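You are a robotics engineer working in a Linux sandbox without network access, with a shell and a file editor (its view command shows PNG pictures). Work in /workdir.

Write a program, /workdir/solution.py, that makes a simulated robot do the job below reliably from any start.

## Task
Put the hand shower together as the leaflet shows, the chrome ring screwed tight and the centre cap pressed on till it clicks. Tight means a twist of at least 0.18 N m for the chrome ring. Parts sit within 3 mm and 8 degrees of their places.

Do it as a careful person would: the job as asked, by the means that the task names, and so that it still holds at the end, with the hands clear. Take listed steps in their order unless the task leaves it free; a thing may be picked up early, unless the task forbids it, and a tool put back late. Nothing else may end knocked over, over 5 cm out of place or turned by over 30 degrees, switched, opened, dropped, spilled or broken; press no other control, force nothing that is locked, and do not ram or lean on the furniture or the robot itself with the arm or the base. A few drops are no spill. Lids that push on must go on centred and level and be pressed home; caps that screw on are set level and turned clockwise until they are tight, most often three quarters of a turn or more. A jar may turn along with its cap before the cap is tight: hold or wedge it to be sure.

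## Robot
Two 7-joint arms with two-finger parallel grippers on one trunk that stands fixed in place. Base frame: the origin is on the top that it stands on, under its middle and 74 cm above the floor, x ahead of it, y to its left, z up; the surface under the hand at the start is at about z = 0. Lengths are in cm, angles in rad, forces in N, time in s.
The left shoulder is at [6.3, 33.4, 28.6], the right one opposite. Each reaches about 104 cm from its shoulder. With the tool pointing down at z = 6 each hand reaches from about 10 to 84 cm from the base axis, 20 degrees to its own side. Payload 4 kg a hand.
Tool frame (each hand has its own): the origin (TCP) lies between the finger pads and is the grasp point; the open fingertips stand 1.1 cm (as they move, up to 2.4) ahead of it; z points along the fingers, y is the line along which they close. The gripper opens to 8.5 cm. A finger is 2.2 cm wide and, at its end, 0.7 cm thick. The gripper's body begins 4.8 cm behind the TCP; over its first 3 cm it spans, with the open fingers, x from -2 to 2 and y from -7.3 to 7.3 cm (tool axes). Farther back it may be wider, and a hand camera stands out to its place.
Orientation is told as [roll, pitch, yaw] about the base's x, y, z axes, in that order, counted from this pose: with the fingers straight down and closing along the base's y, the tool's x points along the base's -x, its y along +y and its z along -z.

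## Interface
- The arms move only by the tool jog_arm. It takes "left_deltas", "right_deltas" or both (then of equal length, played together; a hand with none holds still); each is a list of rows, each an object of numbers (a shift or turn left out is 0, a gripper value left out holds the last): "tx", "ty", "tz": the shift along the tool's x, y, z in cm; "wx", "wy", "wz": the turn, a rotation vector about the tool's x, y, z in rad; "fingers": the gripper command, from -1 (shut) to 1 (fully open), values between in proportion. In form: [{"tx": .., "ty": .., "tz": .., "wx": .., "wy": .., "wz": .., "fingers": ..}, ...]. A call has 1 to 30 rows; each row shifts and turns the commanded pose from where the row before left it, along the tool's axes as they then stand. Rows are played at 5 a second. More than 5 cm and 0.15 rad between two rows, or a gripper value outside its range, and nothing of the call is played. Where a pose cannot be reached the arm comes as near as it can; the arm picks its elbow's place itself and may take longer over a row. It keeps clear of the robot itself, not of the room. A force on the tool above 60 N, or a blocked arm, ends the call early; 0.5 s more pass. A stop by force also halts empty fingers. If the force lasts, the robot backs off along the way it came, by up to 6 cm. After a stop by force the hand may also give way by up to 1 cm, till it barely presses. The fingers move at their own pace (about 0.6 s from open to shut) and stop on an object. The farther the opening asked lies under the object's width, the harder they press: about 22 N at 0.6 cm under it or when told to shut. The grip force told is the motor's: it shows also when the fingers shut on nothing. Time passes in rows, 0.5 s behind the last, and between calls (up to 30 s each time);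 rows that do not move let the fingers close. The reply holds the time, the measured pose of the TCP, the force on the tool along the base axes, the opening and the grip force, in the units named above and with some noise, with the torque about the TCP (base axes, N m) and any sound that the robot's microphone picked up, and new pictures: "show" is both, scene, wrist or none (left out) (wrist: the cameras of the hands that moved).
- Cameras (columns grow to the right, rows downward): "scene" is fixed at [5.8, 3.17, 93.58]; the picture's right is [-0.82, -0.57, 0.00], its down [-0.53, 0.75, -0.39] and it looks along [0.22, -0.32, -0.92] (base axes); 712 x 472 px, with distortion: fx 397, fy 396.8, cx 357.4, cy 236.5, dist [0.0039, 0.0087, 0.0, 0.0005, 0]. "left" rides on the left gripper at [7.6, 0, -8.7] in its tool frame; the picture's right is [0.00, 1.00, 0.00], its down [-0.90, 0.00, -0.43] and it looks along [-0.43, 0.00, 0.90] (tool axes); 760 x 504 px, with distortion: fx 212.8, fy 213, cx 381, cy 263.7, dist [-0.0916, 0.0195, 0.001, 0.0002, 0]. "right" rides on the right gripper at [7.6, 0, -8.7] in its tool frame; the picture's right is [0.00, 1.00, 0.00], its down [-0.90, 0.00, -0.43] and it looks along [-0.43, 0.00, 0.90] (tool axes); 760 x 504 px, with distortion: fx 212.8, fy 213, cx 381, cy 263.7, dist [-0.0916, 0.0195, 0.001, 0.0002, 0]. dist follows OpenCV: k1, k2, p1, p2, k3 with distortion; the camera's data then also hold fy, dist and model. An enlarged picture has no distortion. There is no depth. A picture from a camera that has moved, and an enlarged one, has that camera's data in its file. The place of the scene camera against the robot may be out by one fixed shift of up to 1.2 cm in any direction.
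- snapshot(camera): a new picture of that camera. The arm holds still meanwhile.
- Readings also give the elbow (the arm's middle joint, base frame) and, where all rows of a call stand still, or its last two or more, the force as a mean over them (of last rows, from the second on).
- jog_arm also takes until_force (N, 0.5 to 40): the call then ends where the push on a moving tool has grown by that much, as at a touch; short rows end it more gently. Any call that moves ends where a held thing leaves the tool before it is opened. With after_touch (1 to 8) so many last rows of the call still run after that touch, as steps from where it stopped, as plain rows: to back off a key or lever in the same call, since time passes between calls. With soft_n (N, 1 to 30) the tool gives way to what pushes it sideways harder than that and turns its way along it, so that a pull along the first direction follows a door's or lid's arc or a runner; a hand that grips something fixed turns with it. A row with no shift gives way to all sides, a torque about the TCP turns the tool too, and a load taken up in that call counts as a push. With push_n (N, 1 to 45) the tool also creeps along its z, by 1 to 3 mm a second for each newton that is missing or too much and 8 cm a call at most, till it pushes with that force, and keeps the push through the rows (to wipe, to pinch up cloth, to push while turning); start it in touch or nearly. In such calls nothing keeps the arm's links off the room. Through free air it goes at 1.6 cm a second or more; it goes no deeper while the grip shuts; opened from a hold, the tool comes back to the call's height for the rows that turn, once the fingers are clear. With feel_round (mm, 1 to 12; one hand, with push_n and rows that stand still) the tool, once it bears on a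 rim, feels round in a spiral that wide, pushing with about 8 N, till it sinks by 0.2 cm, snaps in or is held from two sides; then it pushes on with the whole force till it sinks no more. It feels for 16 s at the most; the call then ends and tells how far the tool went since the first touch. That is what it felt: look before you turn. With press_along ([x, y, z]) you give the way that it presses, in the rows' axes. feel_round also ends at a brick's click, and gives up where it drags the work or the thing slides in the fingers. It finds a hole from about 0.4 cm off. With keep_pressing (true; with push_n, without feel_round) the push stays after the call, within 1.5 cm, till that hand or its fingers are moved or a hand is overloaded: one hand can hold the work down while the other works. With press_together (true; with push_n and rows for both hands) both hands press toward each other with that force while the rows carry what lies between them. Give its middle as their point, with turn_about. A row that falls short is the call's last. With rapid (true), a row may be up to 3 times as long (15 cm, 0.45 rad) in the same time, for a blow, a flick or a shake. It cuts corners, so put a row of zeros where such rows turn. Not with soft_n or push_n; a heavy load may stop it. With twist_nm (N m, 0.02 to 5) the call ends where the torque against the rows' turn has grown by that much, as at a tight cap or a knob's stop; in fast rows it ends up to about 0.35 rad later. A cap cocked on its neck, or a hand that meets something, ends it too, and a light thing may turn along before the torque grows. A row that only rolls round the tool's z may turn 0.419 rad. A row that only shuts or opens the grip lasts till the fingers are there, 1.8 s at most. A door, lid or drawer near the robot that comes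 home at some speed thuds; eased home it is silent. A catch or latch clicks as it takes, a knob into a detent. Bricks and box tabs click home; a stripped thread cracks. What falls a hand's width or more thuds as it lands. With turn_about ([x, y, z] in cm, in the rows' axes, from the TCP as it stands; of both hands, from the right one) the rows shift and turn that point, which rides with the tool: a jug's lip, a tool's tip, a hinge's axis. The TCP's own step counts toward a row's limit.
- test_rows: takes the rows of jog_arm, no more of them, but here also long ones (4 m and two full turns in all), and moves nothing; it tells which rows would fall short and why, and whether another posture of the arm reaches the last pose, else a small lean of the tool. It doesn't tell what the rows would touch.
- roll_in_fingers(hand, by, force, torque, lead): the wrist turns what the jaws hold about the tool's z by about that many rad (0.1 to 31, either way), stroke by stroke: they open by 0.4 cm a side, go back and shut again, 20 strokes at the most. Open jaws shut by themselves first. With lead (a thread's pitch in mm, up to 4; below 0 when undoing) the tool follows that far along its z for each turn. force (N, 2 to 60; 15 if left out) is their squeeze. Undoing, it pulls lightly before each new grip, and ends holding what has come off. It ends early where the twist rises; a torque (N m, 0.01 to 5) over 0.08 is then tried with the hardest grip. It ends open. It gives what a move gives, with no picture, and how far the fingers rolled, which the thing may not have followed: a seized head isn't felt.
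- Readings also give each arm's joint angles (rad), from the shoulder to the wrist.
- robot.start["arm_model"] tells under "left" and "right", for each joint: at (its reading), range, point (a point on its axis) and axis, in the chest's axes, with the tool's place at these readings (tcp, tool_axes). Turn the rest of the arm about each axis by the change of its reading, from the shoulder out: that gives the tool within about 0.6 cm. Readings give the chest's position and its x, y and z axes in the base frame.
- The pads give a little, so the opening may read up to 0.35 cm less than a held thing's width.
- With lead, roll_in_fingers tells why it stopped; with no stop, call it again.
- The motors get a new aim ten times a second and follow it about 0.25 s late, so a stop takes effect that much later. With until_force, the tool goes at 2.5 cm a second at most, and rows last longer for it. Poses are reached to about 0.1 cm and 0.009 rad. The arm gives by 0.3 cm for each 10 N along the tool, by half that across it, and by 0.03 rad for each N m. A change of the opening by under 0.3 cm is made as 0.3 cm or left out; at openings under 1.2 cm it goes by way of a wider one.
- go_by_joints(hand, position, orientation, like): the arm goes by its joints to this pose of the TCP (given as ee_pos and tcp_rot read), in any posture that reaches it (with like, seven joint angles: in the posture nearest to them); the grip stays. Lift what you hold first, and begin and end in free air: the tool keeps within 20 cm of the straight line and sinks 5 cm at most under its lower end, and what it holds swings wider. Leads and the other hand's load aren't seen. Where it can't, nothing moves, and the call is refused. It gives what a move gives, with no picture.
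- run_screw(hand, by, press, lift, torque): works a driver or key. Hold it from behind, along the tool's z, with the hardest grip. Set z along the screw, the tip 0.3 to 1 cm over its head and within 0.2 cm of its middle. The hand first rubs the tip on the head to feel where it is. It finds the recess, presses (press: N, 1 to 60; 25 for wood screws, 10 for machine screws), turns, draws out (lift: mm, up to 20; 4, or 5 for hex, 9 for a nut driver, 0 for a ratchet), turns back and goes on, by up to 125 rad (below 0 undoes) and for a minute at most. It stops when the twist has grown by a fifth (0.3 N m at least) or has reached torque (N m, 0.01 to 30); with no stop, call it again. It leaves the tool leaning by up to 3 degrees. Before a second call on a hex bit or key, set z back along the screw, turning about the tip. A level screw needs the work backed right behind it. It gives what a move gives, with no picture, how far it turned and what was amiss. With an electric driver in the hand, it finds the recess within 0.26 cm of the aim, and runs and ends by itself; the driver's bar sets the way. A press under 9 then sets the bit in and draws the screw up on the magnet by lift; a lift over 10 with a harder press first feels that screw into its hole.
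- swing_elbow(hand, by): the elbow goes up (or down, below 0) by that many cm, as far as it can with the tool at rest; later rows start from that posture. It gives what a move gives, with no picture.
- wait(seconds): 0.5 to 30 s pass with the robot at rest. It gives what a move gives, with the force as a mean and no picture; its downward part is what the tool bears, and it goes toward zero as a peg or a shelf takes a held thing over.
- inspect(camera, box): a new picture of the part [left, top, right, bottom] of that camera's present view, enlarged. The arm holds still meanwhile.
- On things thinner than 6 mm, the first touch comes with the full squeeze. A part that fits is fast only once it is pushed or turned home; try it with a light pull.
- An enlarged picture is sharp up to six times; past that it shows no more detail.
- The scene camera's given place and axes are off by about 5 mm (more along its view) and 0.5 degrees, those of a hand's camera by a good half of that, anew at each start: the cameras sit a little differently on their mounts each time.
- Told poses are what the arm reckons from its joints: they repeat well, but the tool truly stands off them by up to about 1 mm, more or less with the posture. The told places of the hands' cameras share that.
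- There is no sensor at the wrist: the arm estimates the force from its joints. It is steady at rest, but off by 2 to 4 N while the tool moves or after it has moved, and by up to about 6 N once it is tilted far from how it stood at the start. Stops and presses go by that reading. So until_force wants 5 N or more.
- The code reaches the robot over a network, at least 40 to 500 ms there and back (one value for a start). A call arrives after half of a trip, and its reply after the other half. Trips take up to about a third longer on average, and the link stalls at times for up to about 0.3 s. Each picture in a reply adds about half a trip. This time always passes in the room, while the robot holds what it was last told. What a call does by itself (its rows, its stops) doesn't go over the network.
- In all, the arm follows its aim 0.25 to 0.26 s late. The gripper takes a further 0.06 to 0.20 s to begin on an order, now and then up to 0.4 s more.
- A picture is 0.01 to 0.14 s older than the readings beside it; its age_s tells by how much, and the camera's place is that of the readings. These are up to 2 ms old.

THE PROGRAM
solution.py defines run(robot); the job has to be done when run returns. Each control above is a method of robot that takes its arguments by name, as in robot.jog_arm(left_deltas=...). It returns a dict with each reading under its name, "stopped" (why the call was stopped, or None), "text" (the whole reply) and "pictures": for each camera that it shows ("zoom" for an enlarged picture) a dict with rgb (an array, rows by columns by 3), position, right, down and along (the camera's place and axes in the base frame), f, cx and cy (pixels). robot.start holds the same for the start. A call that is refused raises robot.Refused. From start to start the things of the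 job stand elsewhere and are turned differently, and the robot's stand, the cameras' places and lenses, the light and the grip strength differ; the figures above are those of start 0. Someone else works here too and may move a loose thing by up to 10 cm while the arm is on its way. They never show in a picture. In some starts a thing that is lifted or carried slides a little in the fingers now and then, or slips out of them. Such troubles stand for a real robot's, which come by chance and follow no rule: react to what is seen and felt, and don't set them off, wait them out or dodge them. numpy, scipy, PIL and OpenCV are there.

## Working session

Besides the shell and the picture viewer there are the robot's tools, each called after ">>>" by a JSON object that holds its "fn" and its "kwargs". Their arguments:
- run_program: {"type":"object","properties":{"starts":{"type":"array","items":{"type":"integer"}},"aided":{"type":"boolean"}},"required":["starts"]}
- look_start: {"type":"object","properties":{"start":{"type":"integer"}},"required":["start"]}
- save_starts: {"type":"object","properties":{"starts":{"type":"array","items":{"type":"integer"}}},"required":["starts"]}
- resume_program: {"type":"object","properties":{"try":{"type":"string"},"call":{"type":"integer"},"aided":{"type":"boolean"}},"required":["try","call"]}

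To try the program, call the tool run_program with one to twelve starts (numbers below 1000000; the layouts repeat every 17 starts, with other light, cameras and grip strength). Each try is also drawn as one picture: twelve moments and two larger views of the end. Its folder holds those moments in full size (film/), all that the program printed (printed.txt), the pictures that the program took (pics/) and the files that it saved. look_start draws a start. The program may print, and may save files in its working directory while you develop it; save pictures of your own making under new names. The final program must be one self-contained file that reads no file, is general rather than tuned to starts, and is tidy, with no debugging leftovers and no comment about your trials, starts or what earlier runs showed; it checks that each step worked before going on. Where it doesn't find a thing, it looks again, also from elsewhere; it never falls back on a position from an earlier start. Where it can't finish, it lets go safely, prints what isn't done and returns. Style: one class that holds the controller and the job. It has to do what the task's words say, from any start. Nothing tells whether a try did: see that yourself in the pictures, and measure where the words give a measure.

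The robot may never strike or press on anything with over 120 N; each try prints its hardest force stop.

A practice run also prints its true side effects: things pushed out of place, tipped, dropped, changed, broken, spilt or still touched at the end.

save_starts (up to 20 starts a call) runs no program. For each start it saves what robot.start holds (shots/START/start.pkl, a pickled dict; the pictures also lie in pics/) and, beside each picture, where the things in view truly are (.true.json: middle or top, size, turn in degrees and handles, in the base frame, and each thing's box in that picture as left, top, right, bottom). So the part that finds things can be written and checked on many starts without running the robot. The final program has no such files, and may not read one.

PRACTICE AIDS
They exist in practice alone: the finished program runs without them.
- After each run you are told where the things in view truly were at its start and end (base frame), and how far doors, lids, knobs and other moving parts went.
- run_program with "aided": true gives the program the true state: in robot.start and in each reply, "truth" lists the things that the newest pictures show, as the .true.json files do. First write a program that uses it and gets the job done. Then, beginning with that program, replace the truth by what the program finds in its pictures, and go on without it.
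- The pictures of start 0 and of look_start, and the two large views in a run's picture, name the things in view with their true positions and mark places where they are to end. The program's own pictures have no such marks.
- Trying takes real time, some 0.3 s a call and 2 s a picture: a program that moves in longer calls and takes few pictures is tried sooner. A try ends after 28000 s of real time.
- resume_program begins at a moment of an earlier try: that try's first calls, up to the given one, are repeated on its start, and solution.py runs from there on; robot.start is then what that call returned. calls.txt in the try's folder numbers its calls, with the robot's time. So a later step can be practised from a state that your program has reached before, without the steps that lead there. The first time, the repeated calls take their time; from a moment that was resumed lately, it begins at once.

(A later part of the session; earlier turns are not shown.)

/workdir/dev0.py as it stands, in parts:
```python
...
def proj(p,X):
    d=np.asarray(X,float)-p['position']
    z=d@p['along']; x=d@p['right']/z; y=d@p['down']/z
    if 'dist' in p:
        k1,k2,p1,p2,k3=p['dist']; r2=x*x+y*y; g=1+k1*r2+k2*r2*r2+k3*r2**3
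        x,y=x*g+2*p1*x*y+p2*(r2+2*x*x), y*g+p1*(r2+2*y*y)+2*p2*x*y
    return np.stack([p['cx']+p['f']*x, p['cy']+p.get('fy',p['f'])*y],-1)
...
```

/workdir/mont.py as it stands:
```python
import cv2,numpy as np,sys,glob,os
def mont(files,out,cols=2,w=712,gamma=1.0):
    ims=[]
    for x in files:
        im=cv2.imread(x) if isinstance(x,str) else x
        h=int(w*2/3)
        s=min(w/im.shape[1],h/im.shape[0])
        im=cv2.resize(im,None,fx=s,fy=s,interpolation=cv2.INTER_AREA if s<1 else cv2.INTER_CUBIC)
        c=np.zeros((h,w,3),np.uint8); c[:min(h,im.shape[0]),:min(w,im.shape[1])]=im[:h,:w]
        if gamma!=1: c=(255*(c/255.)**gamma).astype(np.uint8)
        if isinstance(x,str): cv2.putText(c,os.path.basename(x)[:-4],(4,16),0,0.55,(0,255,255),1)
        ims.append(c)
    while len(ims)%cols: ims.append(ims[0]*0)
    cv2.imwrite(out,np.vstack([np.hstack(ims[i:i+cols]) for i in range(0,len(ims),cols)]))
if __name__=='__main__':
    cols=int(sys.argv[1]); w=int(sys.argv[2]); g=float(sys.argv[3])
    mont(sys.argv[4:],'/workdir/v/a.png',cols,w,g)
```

>>> {"fn": "run_program", "kwargs": {"starts": [5], "aided": true}}

```text
start 5: the program ran to its end; ended at 22 s after 15 calls; force stops 0; side effects: none; picture: runs/021_start5/film.png
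truly, at the start (base frame, cm): shower handle middle [45.1, -11.6, 3.4], turned -6.0 degrees; seal ring middle [14.0, 6.0, 1.3], turned 0.0 degrees; inlet strainer middle [49.5, 10.1, 0.8], turned 117.0 degrees; diverter disc middle [28.4, -2.7, 0.5], turned 125.0 degrees; pulse wheel middle [40.5, 12.1, 0.5], turned 152.0 degrees; spray chamber middle [58.6, -1.7, 0.7], turned -94.0 degrees; nozzle plate middle [22.3, 6.6, 1.4], turned 2.0 degrees; chrome ring middle [60.8, 12.4, 1.8], turned -104.0 degrees; centre cap middle [61.8, -13.4, 0.6], turned 56.0 degrees; leaflet middle [45.9, 28.9, 13.3], turned 4.0 degrees
truly, at the end (base frame, cm): shower handle middle [35.3, -29.3, 3.4], turned 63.0 degrees; seal ring middle [14.0, 6.0, 1.3], turned 0.0 degrees; inlet strainer middle [49.5, 10.1, 0.8], turned 117.0 degrees; diverter disc middle [28.4, -2.7, 0.5], turned 125.0 degrees; pulse wheel middle [40.5, 12.1, 0.5], turned 152.0 degrees; spray chamber middle [58.6, -1.7, 0.7], turned -94.0 degrees; nozzle plate middle [22.3, 6.6, 1.4], turned 2.0 degrees; chrome ring middle [60.8, 12.4, 1.8], turned -104.0 degrees; centre cap middle [61.8, -13.4, 0.6], turned 56.0 degrees; leaflet middle [45.9, 28.9, 13.3], turned 4.0 degrees
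move right [ 44.55 -11.54   2.6 ] err [-0.063  0.073 -0.07 ] [0.0014 0.0039 0.0031] F [0.0, 0.0, 1.1] w 5.11 0.1 t 10.2 [0.407, 0.728, -0.145, 1.869, 0.175, 0.559, -0.764]
grip 0 -> 2.26 34.6 [0.6, 0.5, 1.2] None
move right [ 44.55 -11.54   8.  ] err [ 0.007  0.003 -0.02 ] [0.0012 0.0019 0.0031] F [0.3, -0.2, -2.3] w 2.26 35.0 t 12.7 [0.387, 0.62, -0.169, 1.836, 0.148, 0.7, -0.74]
  T shower handle [45.2, -11.6, 8.8] [21.9, 5.8, 6.7] -6.0 0 [5.4, 12.1] {}
move right [ 35 -30   8] err [-0.03  0.07 -0.02] [-0.0013  0.004  -0.0017] F [1.3, -0.9, -2.5] w 2.26 35.0 t 15.4 [-0.297, 0.452, -0.517, 2.302, 0.475, 0.492, 0.492]
  T shower handle [35.3, -29.3, 8.8] [21.9, 5.8, 6.7] 63.0 0 [5.4, 12.1] {}
STOP stopped in row 7 (right hand): the force on the tool changed by as much as was asked; the commanded pose now lies on the row's line, as far along as the tool got
  lowered to [ 34.99 -29.9    2.54] [0.1, -0.1, 2.2] []
grip 5 -> 5.03 0.2 [0.7, 0.1, 2.0] None
  T shower handle [35.3, -29.3, 3.4] [21.9, 5.8, 6.7] 63.0 0 [0.0, 6.7] {}
```

```bash
cd /workdir && cat > lay.py <<'EOF'
import json,glob,numpy as np,cv2,pickle
def truth(n):
    T={}
    for f in glob.glob(f'/workdir/shots/{n}/pics/*.true.json'):
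        j=json.load(open(f))
        for t in (j if isinstance(j,list) else j.get('things',j)): T[t['name']]=t
    return T
if __name__=='__main__':
    print(open('shots/0/pics/000_scene.true.json').read()[:700])
    ims=[]
    col={'seal ring':(0,0,0),'inlet strainer':(0,0,255),'diverter disc':(255,0,0),'pulse wheel':(0,140,255),'spray chamber':(0,160,0),'nozzle plate':(180,180,180),'chrome ring':(90,90,90),'centre cap':(120,0,120)}
    for n in range(17):
        T=truth(n); im=np.full((330,390,3),255,np.uint8)
        P=lambda x,y:(int(195-y*2.7),int(290-x*2.7))
        for y in(-33.4,33.4): cv2.circle(im,P(6.3,y),22,(200,200,200),-1); cv2.circle(im,P(6.3,y),int(73*2.7),(225,225,225),1)
        cv2.circle(im,P(0,0),12,(100,100,100),-1)
        for k,t in T.items():
            c=np.array(t['centre']); a=np.radians(t['yaw']); u=np.array([np.cos(a),np.sin(a),0]); v=np.array([-u[1],u[0],0])
            if k=='leaflet':
                cv2.polylines(im,[np.array([P(*(c+21*i*u+9.65*j*v)[:2]) for i,j in((1,1),(1,-1),(-1,-1),(-1,1))])],True,(0,100,100),1); cv2.line(im,P(*(c+21*u-9.65*v)[:2]),P(*(c-21*u-9.65*v)[:2]),(0,100,100),3)
            elif k=='shower handle':
                cv2.circle(im,P(*(c-8.05*u)[:2]),8,(200,100,200),-1); cv2.line(im,P(*(c-8*u)[:2]),P(*(c+11*u)[:2]),(200,100,200),6)
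            else: cv2.circle(im,P(*c[:2]),max(3,int(t['size'][0]*1.35)),col[k],-1)
        cv2.putText(im,f'{n} ({len(T)})',(5,20),0,.6,(0,0,0),1); cv2.rectangle(im,(0,0),(389,329),(0,0,0),1); ims.append(im)
    ims+=[ims[0]*0+255]*3
    cv2.imwrite('v/a.png',np.vstack([np.hstack(ims[i*5:i*5+5]) for i in range(4)]))
    s=pickle.load(open('shots/0/start.pkl','rb')); print(s.keys()); print(json.dumps(s['arm_model'],default=lambda a:np.asarray(a).tolist()))
EOF
python lay.py
```

```text
{"time_s": 0.0, "things": [{"name": "shower handle", "centre": [20.5, -18.8, 3.4], "size": [21.9, 5.8, 6.7], "yaw": 132.0, "tilt": 0, "foot_top_z": [0.0, 6.7], "box": [343, 239, 369, 329]}, {"name": "seal ring", "centre": [36.0, 6.0, 1.3], "size": [5.7, 5.7, 0.4], "yaw": -90.0, "tilt": 0, "foot_top_z": [1.1, 1.5], "box": [228, 318, 254, 343]}, {"name": "inlet strainer", "centre": [44.1, -16.5, 0.8], "size": [1.0, 1.0, 1.6], "yaw": -159.0, "tilt": 0, "foot_top_z": [0.0, 1.7], "box": [275, 235, 280, 241]}, {"name": "diverter disc", "centre": [21.2, 8.5, 0.5], "size": [4.8, 4.8, 1.0], "yaw": -74.0, "tilt": 0, "foot_top_z": [0.0, 1.0], "box": [274, 368, 296, 392]}, {"name": "pulse wheel", "centr
dict_keys(['stopped', 'text', 'time', 'left_ee_pos', 'left_tcp_rot', 'left_ft_force', 'left_wrist_torque', 'left_width', 'left_finger_force', 'left_joint angles', 'left_elbow', 'right_ee_pos', 'right_tcp_rot', 'right_ft_force', 'right_wrist_torque', 'right_width', 'right_finger_force', 'right_joint angles', 'right_elbow', 'chest position', 'chest axes', 'pictures', 'arm_model'])
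{"left": {"at": [0.625, 0.81734, -0.12915, 0.49707, 0.09687, 1.8298, 2.45236], "range": [[-3.05433, 3.05433], [-2.19911, 2.19911], [-3.05433, 3.05433], [0.03491, 2.53073], [-3.05433, 3.05433], [-2.04204, 2.04204], [-3.05433, 3.05433]], "point": [[6.0, 33.0, -12.83], [6.31, 33.44, 0.0], [19.13, 24.98, 14.4], [31.16, 15.52, 28.85], [46.3, 2.24, 34.26], [54.2, -4.28, 36.97], [54.19, -4.3, 20.23]], "axis": [[0.0, 0.0, -1.0], [0.5851, 0.811, 0.0], [0.5915, -0.4267, 0.6841], [0.6516, 0.7527, -0.0939], [0.7464, -0.6141, 0.2565], [0.6355, 0.7721, -0.0005], [0.0001, -0.0006, -1.0]], "slides": [false, false, false, false, false, false, false], "tcp": [54.19, -4.31, 6.02], "tool_axes": [[-1.0, -0.0005, -0.0001], [-0.0005, 1.0, -0.0006], [0.0001, -0.0006, -1.0]]}, "right": {"at": [0.16371, 0.28885, 0.79919, 1.45072, -0.20665, 1.4858, -2.50996], "range": [[-3.05433, 3.05433], [-2.19911, 2.19911], [-3.05433, 3.05433], [0.03491, 2.53073], [-3.05433, 3.05433], [-2.04204, 2.04204], [-3.05433, 3.05433]], "point": [[6.0, -33.0, -12.83], [6.09, -33.53, 0.0], [12.1, -33.18, 20.17], [18.37, -31.7, 40.21], [35.5, -43.45, 38.36], [44.03, -49.67, 37.49], [44.08, -49.67, 20.74]], "axis": [[0.0, 0.0, 1.0], [-0.163, 0.9866, 0.0], [-0.281, -0.0464, -0.9586], [0.5642, 0.8, -0.2041], [-0.8044, 0.5884, 0.0824], [0.5904, 0.8071, 0.0003], [-0.0022, 0.0012, 1.0]], "slides": [false, false, false, false, false, false, false], "tcp": [44.11, -49.69, 6.54], "tool_axes": [[-1.0, -0.0001, -0.0022], [-0.0001, 1.0, -0.0012], [0.0022, -0.0012, -1.0]]}}
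```

View /workdir/v/a.png

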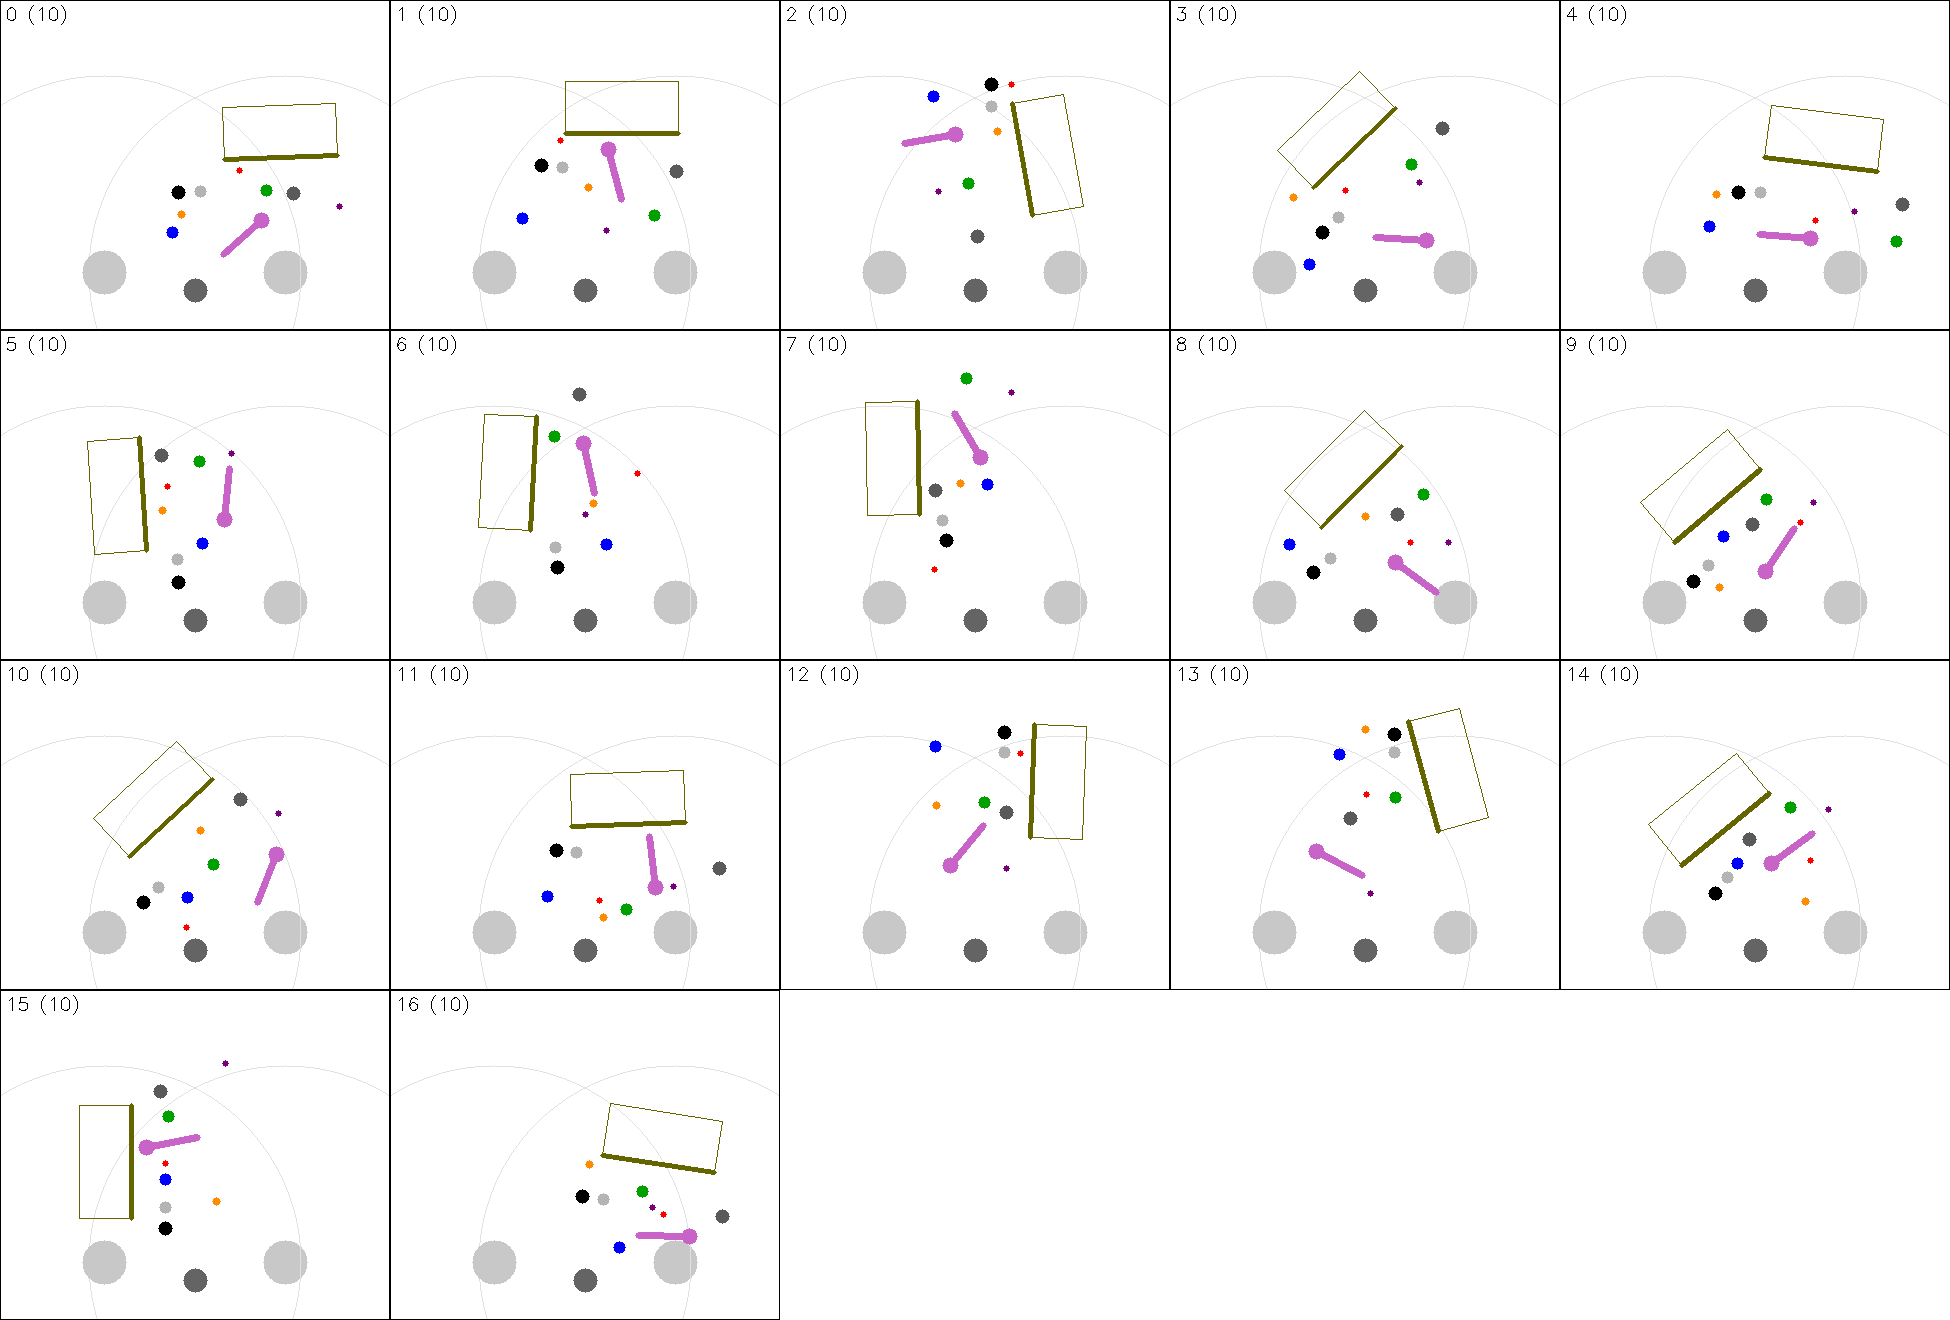

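```bash
cd /workdir && python - <<'EOF'
import pickle,numpy as np
from lay import truth
for n in range(17):
    s=pickle.load(open(f'shots/{n}/start.pkl','rb')); T=truth(n)
    print(n,s['left_ee_pos'],s['left_tcp_rot'],s['left_joint angles'][2],s['left_joint angles'][6],'|',s['right_ee_pos'],s['right_tcp_rot'],s['right_joint angles'][2],s['right_joint angles'][6],'|',np.round(s['pictures']['scene']['position']),s['chest position'],T['leaflet']['centre'],T['leaflet']['yaw'])
EOF
```

```text
0 [54.19, -4.31, 34.61] [0.0, 0.0, 0.0] -0.129 2.452 | [44.11, -49.69, 35.1] [-0.002, -0.001, 0.0] 0.799 -2.51 | [ 6.  3. 94.] [0.0, -0.01, 28.56] [58.8, -31.5, 13.3] -88.0
1 [43.55, 14.65, 33.93] [0.0, 0.0, 0.0] -0.717 2.478 | [43.04, -16.31, 28.42] [-0.002, -0.002, 0.0] -0.691 2.498 | [  4.   2. 131.] [0.0, 0.01, 28.57] [67.7, -13.7, 13.3] -90.0
2 [42.77, 16.87, 32.2] [0.0, 0.0, 0.0] -0.499 2.602 | [44.08, -13.07, 29.23] [0.0, 0.0, 0.0] -0.702 2.419 | [103.  50.  65.] [-0.0, 0.01, 28.58] [50.1, -27.0, 13.3] -170.0
3 [43.89, 13.71, 34.24] [0.0, 0.0, 0.0] -0.813 2.419 | [48.34, -24.84, 32.61] [0.0, 0.0, 0.0] -1.169 2.506 | [ 16. -22. 105.] [-0.02, -0.0, 28.59] [59.4, 10.5, 13.3] -46.0
4 [54.29, -2.02, 31.02] [0.0, 0.0, 0.002] -0.204 2.449 | [36.54, -45.95, 32.6] [0.0, 0.0, 0.002] 0.394 -2.705 | [-5. 33. 81.] [0.01, 0.0, 28.59] [56.1, -25.6, 13.3] -97.0
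5 [43.61, 14.47, 35.13] [0.0, 0.0, -0.002] -0.513 2.548 | [48.91, -23.74, 31.47] [0.0, -0.002, -0.002] -1.162 2.47 | [ 47. -22. 100.] [0.0, 0.0, 28.57] [45.9, 28.9, 13.3] 4.0
6 [41.48, 19.83, 31.58] [0.0, 0.0, 0.0] -0.524 2.674 | [48.48, -24.62, 29.61] [0.0, -0.001, 0.0] -1.218 2.44 | [100. -65.  68.] [-0.01, -0.01, 28.58] [54.8, 28.6, 13.3] -3.0
7 [39.97, 22.69, 32.69] [0.0, 0.0, 0.0] -1.246 2.519 | [43.74, -14.19, 30.31] [0.002, -0.002, -0.002] -0.658 2.471 | [ 78. -21. 100.] [-0.0, 0.01, 28.58] [59.9, 30.5, 13.3] 1.0
8 [54.18, -3.98, 29.22] [0.0, 0.0, 0.0] -0.096 2.457 | [41.94, -39.32, 30.08] [0.0, 0.0, 0.0] 1.51 -2.454 | [ -4.  -4. 101.] [0.0, 0.0, 28.58] [56.1, 8.1, 13.3] -45.0
9 [45.1, 8.9, 31.05] [0.0, 0.0, 0.0] -0.351 2.473 | [48.47, -31.35, 34.36] [0.002, 0.0, -0.002] -1.417 2.531 | [ 53. -83.  30.] [0.02, 0.01, 28.59] [49.7, 20.1, 13.3] -50.0
10 [54.02, 5.86, 29.99] [0.0, 0.0, 0.0] -0.384 2.484 | [41.55, -35.01, 27.88] [0.0, 0.0, 0.001] -1.276 -2.11 | [-26.  18.  74.] [-0.01, -0.02, 28.57] [56.0, 15.5, 13.3] -47.0
11 [45.23, -8.25, 28.96] [0.0, 0.0, 0.0] 0.18 2.4 | [48.02, -57.91, 25.31] [0.0, 0.0, 0.0] 0.503 -2.398 | [  3. -22. 110.] [-0.0, 0.01, 28.59] [56.1, -15.8, 13.3] -88.0
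12 [44.48, 11.79, 26.72] [0.0, 0.0, 0.0] -0.595 2.419 | [39.87, -22.96, 28.9] [0.0, 0.0, -0.007] -1.251 2.459 | [67. 30. 98.] [0.01, 0.0, 28.57] [62.3, -30.9, 13.3] 178.0
13 [42.99, 16.36, 33.25] [0.0, 0.0, 0.0] -0.681 2.534 | [43.17, -15.89, 34.71] [0.0, 0.0, 0.0] -0.782 2.491 | [20. 13. 97.] [-0.01, 0.0, 28.58] [66.8, -31.0, 13.3] -165.0
14 [45.64, 5.28, 25.01] [0.0, 0.0, -0.001] -0.36 2.386 | [48.11, -43.19, 29.39] [0.0, 0.0, 0.002] 1.11 -2.487 | [ 0.  2. 98.] [0.02, -0.01, 28.57] [52.1, 17.0, 13.3] -51.0
15 [46.62, 27.96, 35.01] [0.002, -0.002, -0.002] -0.829 2.784 | [44.39, -12.01, 32.92] [0.0, 0.0, 0.0] -0.663 2.429 | [ 73. -23.  94.] [0.01, 0.02, 28.57] [43.7, 33.3, 13.3] 0.0
16 [53.44, -9.76, 25.61] [0.0, 0.0, 0.0] 0.075 2.433 | [47.35, -52.9, 33.06] [0.0, -0.002, 0.0] 0.792 -2.424 | [ 7. -7. 98.] [0.01, 0.0, 28.58] [52.5, -28.8, 13.3] -99.0
```

>>> {"fn": "save_starts", "kwargs": {"starts": [17,18,19,20,21,22,23,24,25,26,27,28,29,30,31,32,33]}}

```text
shots/17: start.pkl, pics/000_scene.true.json, pics/000_right.true.json, pics/000_left.true.json
shots/18: start.pkl, pics/000_scene.true.json, pics/000_right.true.json, pics/000_left.true.json
shots/19: start.pkl, pics/000_scene.true.json, pics/000_right.true.json, pics/000_left.true.json
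shots/20: start.pkl, pics/000_scene.true.json, pics/000_right.true.json, pics/000_left.true.json
shots/21: start.pkl, pics/000_scene.true.json, pics/000_right.true.json, pics/000_left.true.json
shots/22: start.pkl, pics/000_scene.true.json, pics/000_right.true.json, pics/000_left.true.json
shots/23: start.pkl, pics/000_scene.true.json, pics/000_right.true.json, pics/000_left.true.json
shots/24: start.pkl, pics/000_scene.true.json, pics/000_right.true.json, pics/000_left.true.json
shots/25: start.pkl, pics/000_scene.true.json, pics/000_right.true.json, pics/000_left.true.json
shots/26: start.pkl, pics/000_scene.true.json, pics/000_right.true.json, pics/000_left.true.json
shots/27: start.pkl, pics/000_scene.true.json, pics/000_right.true.json, pics/000_left.true.json
shots/28: start.pkl, pics/000_scene.true.json, pics/000_right.true.json, pics/000_left.true.json
shots/29: start.pkl, pics/000_scene.true.json, pics/000_right.true.json, pics/000_left.true.json
shots/30: start.pkl, pics/000_scene.true.json, pics/000_right.true.json, pics/000_left.true.json
shots/31: start.pkl, pics/000_scene.true.json, pics/000_right.true.json, pics/000_left.true.json
shots/32: start.pkl, pics/000_scene.true.json, pics/000_right.true.json, pics/000_left.true.json
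shots/33: start.pkl, pics/000_scene.true.json, pics/000_right.true.json, pics/000_left.true.json
```

```bash
cd /workdir && python - <<'EOF'
import pickle,numpy as np
from lay import truth
for n in range(17,34):
    s=pickle.load(open(f'shots/{n}/start.pkl','rb')); T=truth(n); T0=truth(n-17)
    print(n,s['left_ee_pos'],'|',s['right_ee_pos'],'|',np.round(s['pictures']['scene']['position']),T['leaflet']['centre'],T['leaflet']['yaw'],max(np.abs(np.subtract(T[k]['centre'],T0[k]['centre'])).max() for k in T))
EOF
python mont.py 4 480 1 $(for n in 17 18 19 20 21 22 23 24 25 26 27 28 29 30 31 32; do echo shots/$n/pics/000_scene.png; done)
```

```text
17 [37.5, -2.84, 27.5] | [45.04, -60.31, 26.31] | [-19.  17.  81.] [58.9, -31.5, 13.3] -88.0 0.10000000000000142
18 [42.76, 16.89, 31.65] | [49.69, -21.96, 26.29] | [  5. -18.  94.] [67.7, -13.7, 13.3] -90.0 0.0
19 [43.51, 15.05, 25.87] | [43.35, -15.34, 35.15] | [114.  57.  34.] [50.1, -27.0, 13.3] -170.0 0.0
20 [44.47, 11.75, 26.58] | [50.0, -21.1, 28.9] | [  2. -10. 103.] [59.4, 10.5, 13.3] -46.0 0.0
21 [37.48, -3.34, 34.87] | [48.21, -45.46, 30.43] | [-13. -29. 136.] [56.1, -25.6, 13.3] -97.0 0.0
22 [41.63, 19.54, 34.42] | [47.92, -25.65, 25.72] | [ 53. -27.  98.] [45.9, 28.9, 13.3] 4.0 0.0
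23 [41.36, 20.11, 27.2] | [52.64, -26.67, 26.65] | [ 31. -22. 102.] [54.8, 28.7, 13.3] -3.0 0.10000000000000142
24 [42.62, 17.32, 33.54] | [44.56, -11.32, 30.52] | [ 73. -27. 100.] [59.9, 30.5, 13.3] 1.0 0.10000000000000009
25 [37.59, -0.89, 34.44] | [53.3, -52.94, 26.82] | [  3. -15. 108.] [56.1, 8.1, 13.3] -45.0 0.0
26 [36.72, 8.25, 32.85] | [48.33, -24.84, 30.22] | [ 62. -68.  50.] [49.7, 20.1, 13.3] -50.0 0.0
27 [45.85, 3.56, 25.33] | [42.48, -46.2, 28.35] | [-32.  22.  64.] [56.0, 15.5, 13.3] -47.0 0.0
28 [45.33, -7.72, 34.11] | [43.13, -50.8, 30.86] | [-10.   1.  99.] [56.1, -15.8, 13.3] -88.0 0.09999999999999964
29 [44.37, 11.97, 27.18] | [42.48, -17.61, 31.83] | [85. 25. 95.] [62.3, -30.9, 13.3] 178.0 0.0
30 [48.02, 25.36, 26.1] | [49.6, -22.18, 24.99] | [79. 26. 97.] [66.8, -31.0, 13.3] -165.0 0.0
31 [54.23, -3.18, 30.63] | [41.72, -46.8, 34.79] | [-22.  -6.  87.] [52.1, 17.0, 13.3] -51.0 0.10000000000000142
32 [41.72, 19.25, 30.95] | [50.34, -20.51, 26.9] | [ 60. -17.  99.] [43.7, 33.3, 13.3] 0.0 0.0
33 [54.28, -2.64, 27.99] | [40.03, -60.76, 24.94] | [ -5. -10.  97.] [52.5, -28.7, 13.3] -99.0 0.10000000000000142
```

View /workdir/v/a.png

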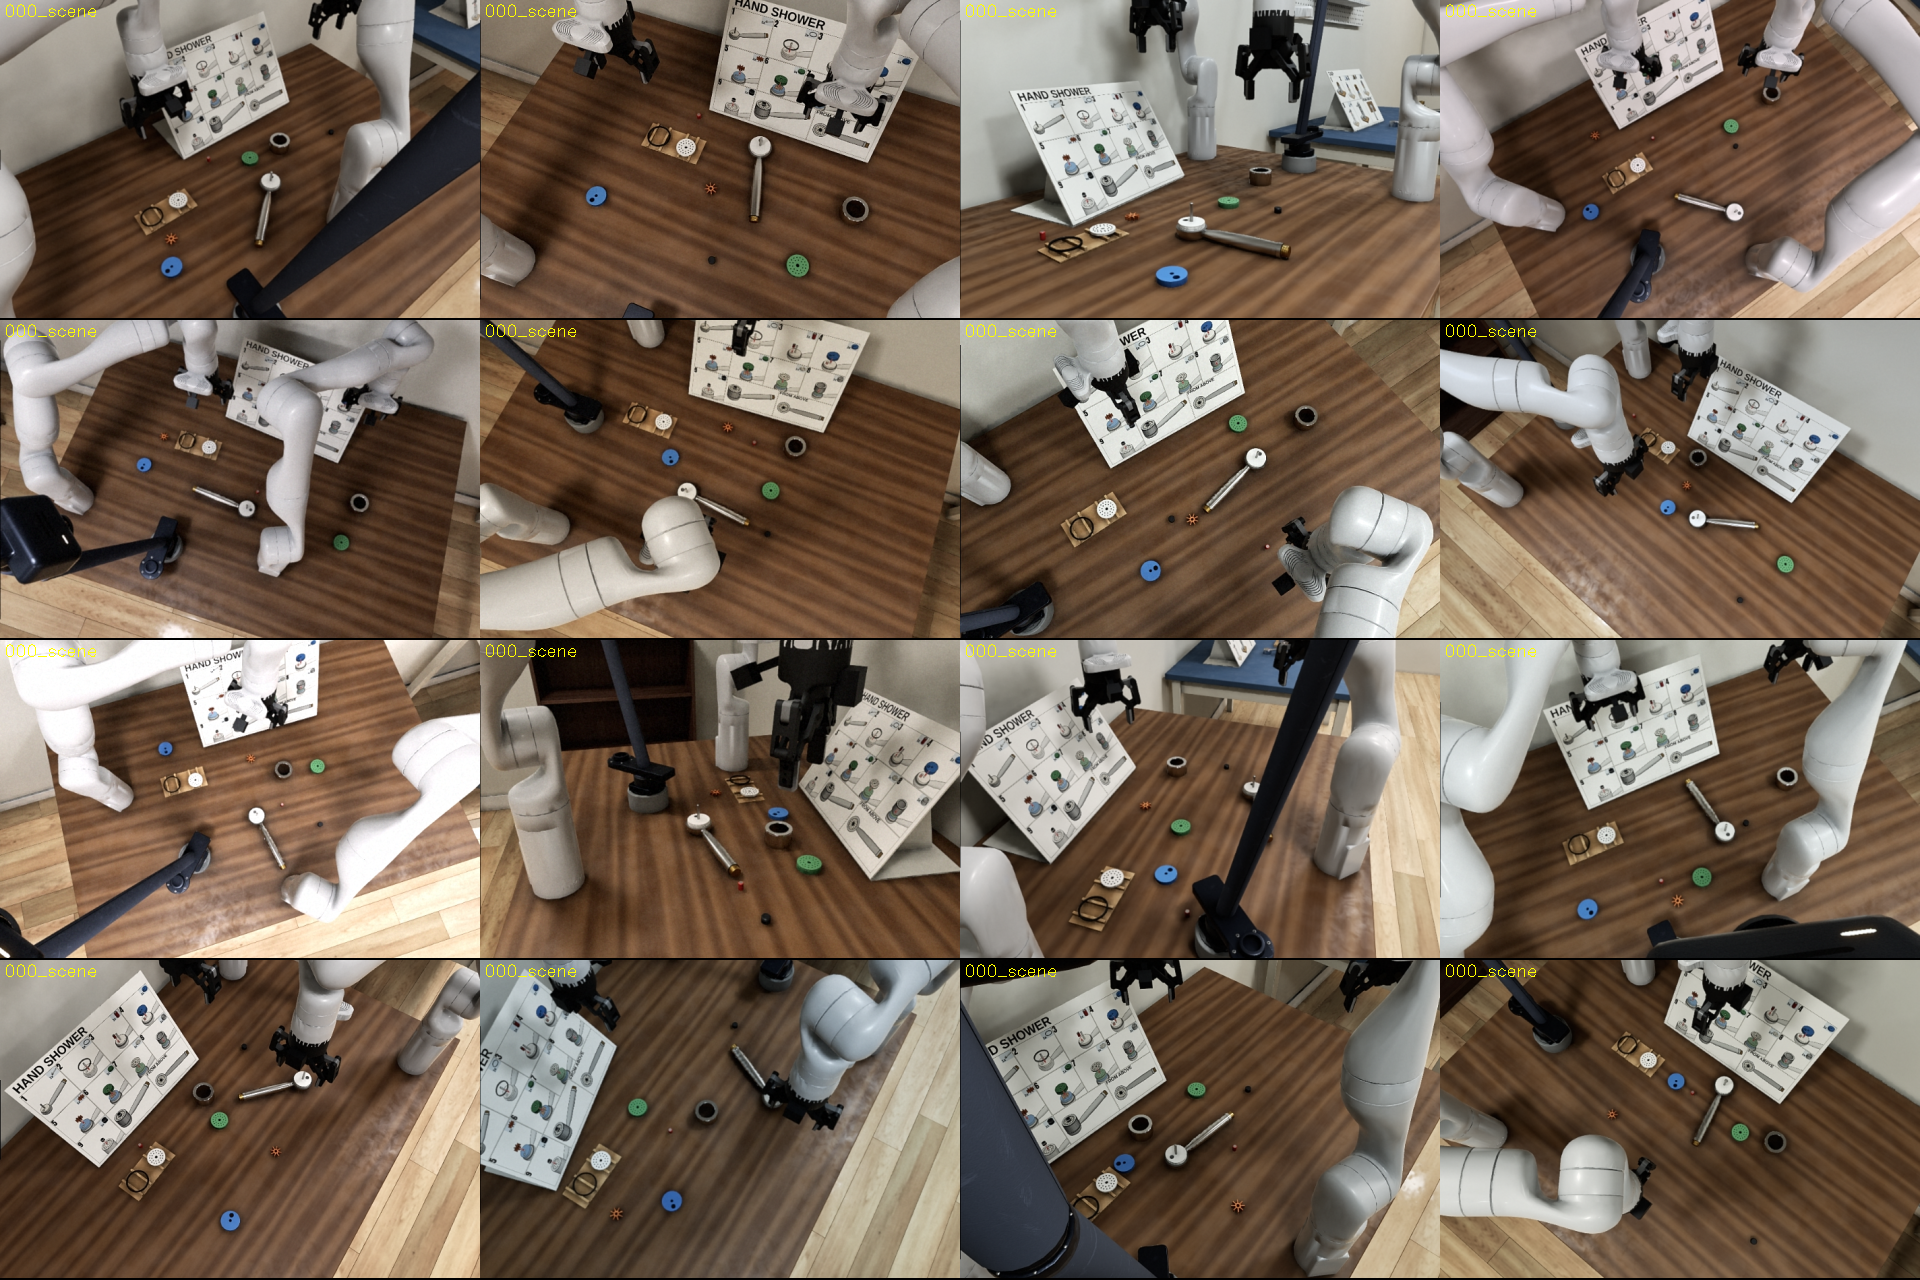

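```bash
cd /workdir && cat > dev3.py <<'EOF'
import numpy as np, cv2, pickle
from scipy.spatial.transform import Rotation as Rot
from dev0 import proj
SIDE={'left':1,'right':-1}
def frame(q): return Rot.from_euler('ZY',[q[3],-q[4]]).as_matrix()*[1,-1,-1]
class M:
    def __init__(s,robot):
        s.r=robot; s.st=dict(robot.start); s.aim={}; s.log=[]
        for h in SIDE:
            p=np.array(s.st[h+'_ee_pos']); az=np.arctan2(p[1]-33*SIDE[h],p[0]-6)
            psi=az-SIDE[h]*s.st[h+'_joint angles'][6]; y=s.st[h+'_tcp_rot'][2]+np.pi
            s.aim[h]=np.array([*p,y+2*np.pi*np.round((psi-y)/2/np.pi),0])
    def rows(s,a,b):
        n=int(max(1,np.ceil(np.linalg.norm(b[:3]-a[:3])/4),np.ceil(np.linalg.norm(b[3:]-a[3:])/.14)))
        Q=np.linspace(a,b,n+1); out=[]
        for u,v in zip(Q,Q[1:]):
            R=frame(u); out.append(dict(zip(('tx','ty','tz','wx','wy','wz'),map(float,[*(v-u)[:3]@R,*Rot.from_matrix(R.T@frame(v)).as_rotvec()]))))
        return out
    def go(s,h,q):
        q=np.array(q,float); rows=s.rows(s.aim[h],q)+[{}]
        for i in range(0,len(rows),30):
            r=s.r.jog_arm(**{h+'_deltas':rows[i:i+30]}); s.st.update(r)
            if r['stopped']: print('STOP',r['stopped'])
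        s.aim[h]=q
        print(h,q.round(2),(r[h+'_ee_pos']-q[:3]).round(2),r[h+'_joint angles'],r[h+'_elbow'],r['time'])
    def shot(s,h,box=None,tag=''):
        r=s.r.inspect(camera=h,box=box) if box else s.r.snapshot(camera=h)
        p=r['pictures']['zoom' if box else h]
        s.log.append(dict(pic=p,h=h,q=s.aim.get(h),tag=tag,truth=r.get('truth'))); return p
    def save(s):
        for e in s.log: e['pic']['rgb']=cv2.imencode('.png',e['pic']['rgb'])[1]
        pickle.dump(s.log,open('log.pkl','wb'))
def load(f):
    L=pickle.load(open(f,'rb'))
    for e in L: e['pic']['rgb']=cv2.imdecode(e['pic']['rgb'],1)
    return L
EOF
cat > solution.py <<'EOF'
import sys; sys.path.insert(0,'/workdir')
from dev3 import *
def run(robot):
    d=M(robot)
    for h,s in SIDE.items():
        d.go(h,[*d.aim[h][:2],37,*d.aim[h][3:]])
    for h,s in SIDE.items():
        d.go(h,[36,29*s,37,-s*np.pi/2,0])
        r=robot.swing_elbow(hand=h,by=20); print(r['stopped'],r[h+'_joint angles'],r[h+'_elbow'],r['time'])
    h='right'
    d.go(h,[30,-5,25,1.5,0]); d.shot(h)
    for q in ([0,0,25,1.5,0],[0,0,3,1.5,0],[8,0,2,0,0],[10,0,2,0,0],[8.3,3.3,2,0,0],[8.3,3.3,2,3,0],[10,21,2,1.5,0],[16,-39,2,0,0],[16,-39,2,2,.6],[30,29,25,1.5,0],[36,15,30,1.5,0]):
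        q=np.array(q,float); R=frame(d.aim[h]); a=d.aim[h]
        rows=d.rows(a,q)[:30]
        try: print(q,len(rows),robot.test_rows(right_deltas=rows)['text'][:400])
        except Exception as e: print(q,e)
    d.go(h,[25,0,12,0,0]); d.shot(h)
    d.go(h,[25,-10,22,.5,0]); d.shot(h)
    d.go(h,[25,-10,22,2.6,.9]); d.shot(h)
    d.go(h,[25,10,22,3.4,.9]); d.shot(h)
    d.shot('scene',[250,0,712,300]); d.shot(h,[100,0,400,300]); print(d.log[-1]['pic']['rgb'].shape); d.shot(h,[100,0,300,300]); print(d.log[-1]['pic']['rgb'].shape); d.shot(h,[100,100,150,150]); print(d.log[-1]['pic']['rgb'].shape)
    d.save()
EOF
```

```text
(no output)
```

>>> {"fn": "run_program", "kwargs": {"starts": [19], "aided": true}}

```text
start 19: the program ran to its end; ended at 35 s after 31 calls; force stops 0; side effects: none; picture: runs/023_start19/film.png
truly, at the start (base frame, cm): shower handle middle [56.1, 15.1, 3.4], turned 100.0 degrees; seal ring middle [76.0, -6.0, 1.3], turned 180.0 degrees; inlet strainer middle [76.1, -13.4, 0.8], turned -19.0 degrees; diverter disc middle [71.5, 15.2, 0.5], turned -107.0 degrees; pulse wheel middle [58.6, -8.4, 0.5], turned 63.0 degrees; spray chamber middle [39.3, 2.5, 0.7], turned 44.0 degrees; nozzle plate middle [68.0, -6.0, 1.4], turned 180.0 degrees; chrome ring middle [19.8, -1.1, 1.8], turned 28.0 degrees; centre cap middle [36.3, 13.5, 0.6], turned -78.0 degrees; leaflet middle [50.1, -27.0, 13.3], turned -170.0 degrees
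truly, at the end (base frame, cm): shower handle middle [56.1, 15.1, 3.4], turned 100.0 degrees; seal ring middle [76.0, -6.0, 1.3], turned 180.0 degrees; inlet strainer middle [76.1, -13.4, 0.8], turned -19.0 degrees; diverter disc middle [71.5, 15.2, 0.5], turned -107.0 degrees; pulse wheel middle [58.6, -8.4, 0.5], turned 63.0 degrees; spray chamber middle [39.3, 2.5, 0.7], turned 44.0 degrees; nozzle plate middle [68.0, -6.0, 1.4], turned 180.0 degrees; chrome ring middle [19.8, -1.1, 1.8], turned 28.0 degrees; centre cap middle [36.3, 13.5, 0.6], turned -78.0 degrees
03, 1.672, -0.009, 1.482, 1.456] [4.8, -33.3, 70.6] 10.6
None [-0.29, -0.017, -0.403, 1.672, -0.007, 1.484, 1.457] [4.89, -33.3, 70.61] 11.8
right [30.  -5.  25.   1.5  0. ] [-0.03  0.01  0.05] [0.297, 0.279, -0.71, 1.799, 0.201, 1.136, 0.426] [16.9, -30.41, 69.1] 14.3
[ 0.   0.  25.   1.5  0. ] 8 right hand would fall short: row 7, 8 (row 7: the arm would meet the robot's body; short by 0.8 cm and 0.0 rad; no clear posture reaches the last pose from here)
[0.  0.  3.  1.5 0. ] 10 right hand would fall short: row 8, 9, 10 (row 8: the arm would meet the robot's body; short by 3.5 cm and 0.0 rad; no clear posture reaches the last pose from here)
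[8. 0. 2. 0. 0.] 11 every row is in reach
[10.  0.  2.  0.  0.] 11 every row is in reach
[8.3 3.3 2.  0.  0. ] 11 every row is in reach
[8.3 3.3 2.  3.  0. ] 11 every row is in reach
[10.  21.   2.   1.5  0. ] 11 right hand would fall short: row 11 (row 11: the arm would meet the robot's body; short by 1.8 cm and 0.0 rad; no clear posture reaches the last pose from here; it does with the tool turned by [0.017, 0.262, 0.0] rad about the base axes)
[ 16. -39.   2.   0.   0.] 11 right hand would fall short: row 7, 8, 9, 10, 11 (row 7: joint 4 at its end (1 is at the shoulder); short by 3.7 cm and 0.122 rad; no clear posture reaches the last pose from here; it does with the tool turned by [0.524, 0.0, 0.0] rad about the base axes)
[ 16.  -39.    2.    2.    0.6] 11 right hand would fall short: row 6, 7, 8, 9, 10, 11 (row 6: joint 4 at its end (1 is at the shoulder); short by 1.6 cm and 0.035 rad; another posture of the arm reaches the last pose)
[30.  29.  25.   1.5  0. ] 9 right hand would fall short: row 7, 8, 9 (row 7: the arm would meet the other arm; short by 1.5 cm and 0.0 rad; no clear posture reaches the last pose from here; it does with the tool turned by [0.524, -0.035, 0.0] rad about the base axes)
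[36.  15.  30.   1.5  0. ] 6 every row is in reach
right [25.  0. 12.  0.  0.] [-0.03 -0.04  0.03] [0.833, 0.452, -0.283, 1.991, 0.183, 0.723, -1.225] [18.7, -19.9, 66.5] 21.5
right [ 25.  -10.   22.    0.5   0. ] [-0.03 -0.07  0.03] [0.241, 0.134, -0.7, 2.056, 0.105, 0.984, -0.496] [11.32, -32.42, 70.31] 23.8
right [ 25.  -10.   22.    2.6   0.9] [-0.05 -0.02  0.02] [0.066, 0.536, -0.264, 1.915, -0.527, 1.384, 2.555] [27.42, -32.1, 64.82] 29.4
right [25.  10.  22.   3.4  0.9] [-0.04 -0.01  0.03] [0.705, 1.031, -0.417, 0.902, -0.257, 1.922, 2.344] [33.81, -10.09, 50.4] 32.3
(505, 760, 3)
(505, 760, 3)
(505, 760, 3)
```

```bash
cd /workdir && head -8 runs/023_start19/printed.txt; python - <<'EOF'
from dev3 import *
L=load('runs/023_start19/log.pkl'); ims=[]
for e in L[1:7]:
    p=e['pic']; im=np.ascontiguousarray(p['rgb'][:504,:760,::-1])
    for z in (0,5,10,15,20,30,40,50):
        a=np.linspace(0,6.28,40); uv=proj(p,np.stack([5*np.cos(a),5*np.sin(a),z+0*a],1))
        if ((np.array([0,0,z])-p['position'])@p['along'])>3: cv2.polylines(im,[uv.astype(np.int32)],True,(0,255,255),1)
    ims.append(im); print(p['f'],p['cx'],p['cy'])
cv2.imwrite('v/a.png',np.vstack([np.hstack(ims[i:i+2]) for i in (0,2,4)]))
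EOF
```

```text
left [43.51 15.05 37.   -3.14  0.  ] [-0.04 -0.01 -0.02] [-0.037, 0.311, -0.686, 1.358, 0.194, 1.539, 2.51] [18.51, 34.1, 68.81] 1.5
right [ 43.35 -15.34  37.     3.14   0.  ] [-0.04  0.01  0.01] [-0.061, 0.309, -0.712, 1.365, 0.201, 1.539, 2.51] [18.27, -34.49, 68.8] 2.7
left [36.   29.   37.   -1.57  0.  ] [-0.03  0.01 -0.07] [-0.264, -0.019, -0.379, 1.676, -0.009, 1.48, 1.459] [4.8, 33.29, 70.61] 6.1
None [-0.264, -0.019, -0.379, 1.676, -0.007, 1.48, 1.459] [4.91, 33.3, 70.62] 7.2
right [ 36.   -29.    37.     1.57   0.  ] [-0.01 -0.05  0.01] [-0.29, -0.019, -0.403, 1.672, -0.009, 1.482, 1.456] [4.8, -33.3, 70.6] 10.6
None [-0.29, -0.017, -0.403, 1.672, -0.007, 1.484, 1.457] [4.89, -33.3, 70.61] 11.8
right [30.  -5.  25.   1.5  0. ] [-0.03  0.01  0.05] [0.297, 0.279, -0.71, 1.799, 0.201, 1.136, 0.426] [16.9, -30.41, 69.1] 14.3
[ 0.   0.  25.   1.5  0. ] 8 right hand would fall short: row 7, 8 (row 7: the arm would meet the robot's body; short by 0.8 cm and 0.0 rad; no clear posture reaches the last pose from here)
212.8 381.0 263.7
212.8 381.0 263.7
212.8 381.0 263.7
212.8 381.0 263.7
969.9 165.9 367.0
318.6 600.2 444.4Traceback (most recent call last):
  File "<stdin>", line 9, in <module>
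    return _nx.concatenate(arrs, 1, dtype=dtype, casting=casting)
           ~~~~~~~~~~~~~~~^^^^^^^^^^^^^^^^^^^^^^^^^^^^^^^^^^^^^^^
ValueError: all the input array dimensions except for the concatenation axis must match exactly, but along dimension 0, the array at index 0 has size 475 and the array at index 1 has size 504
```

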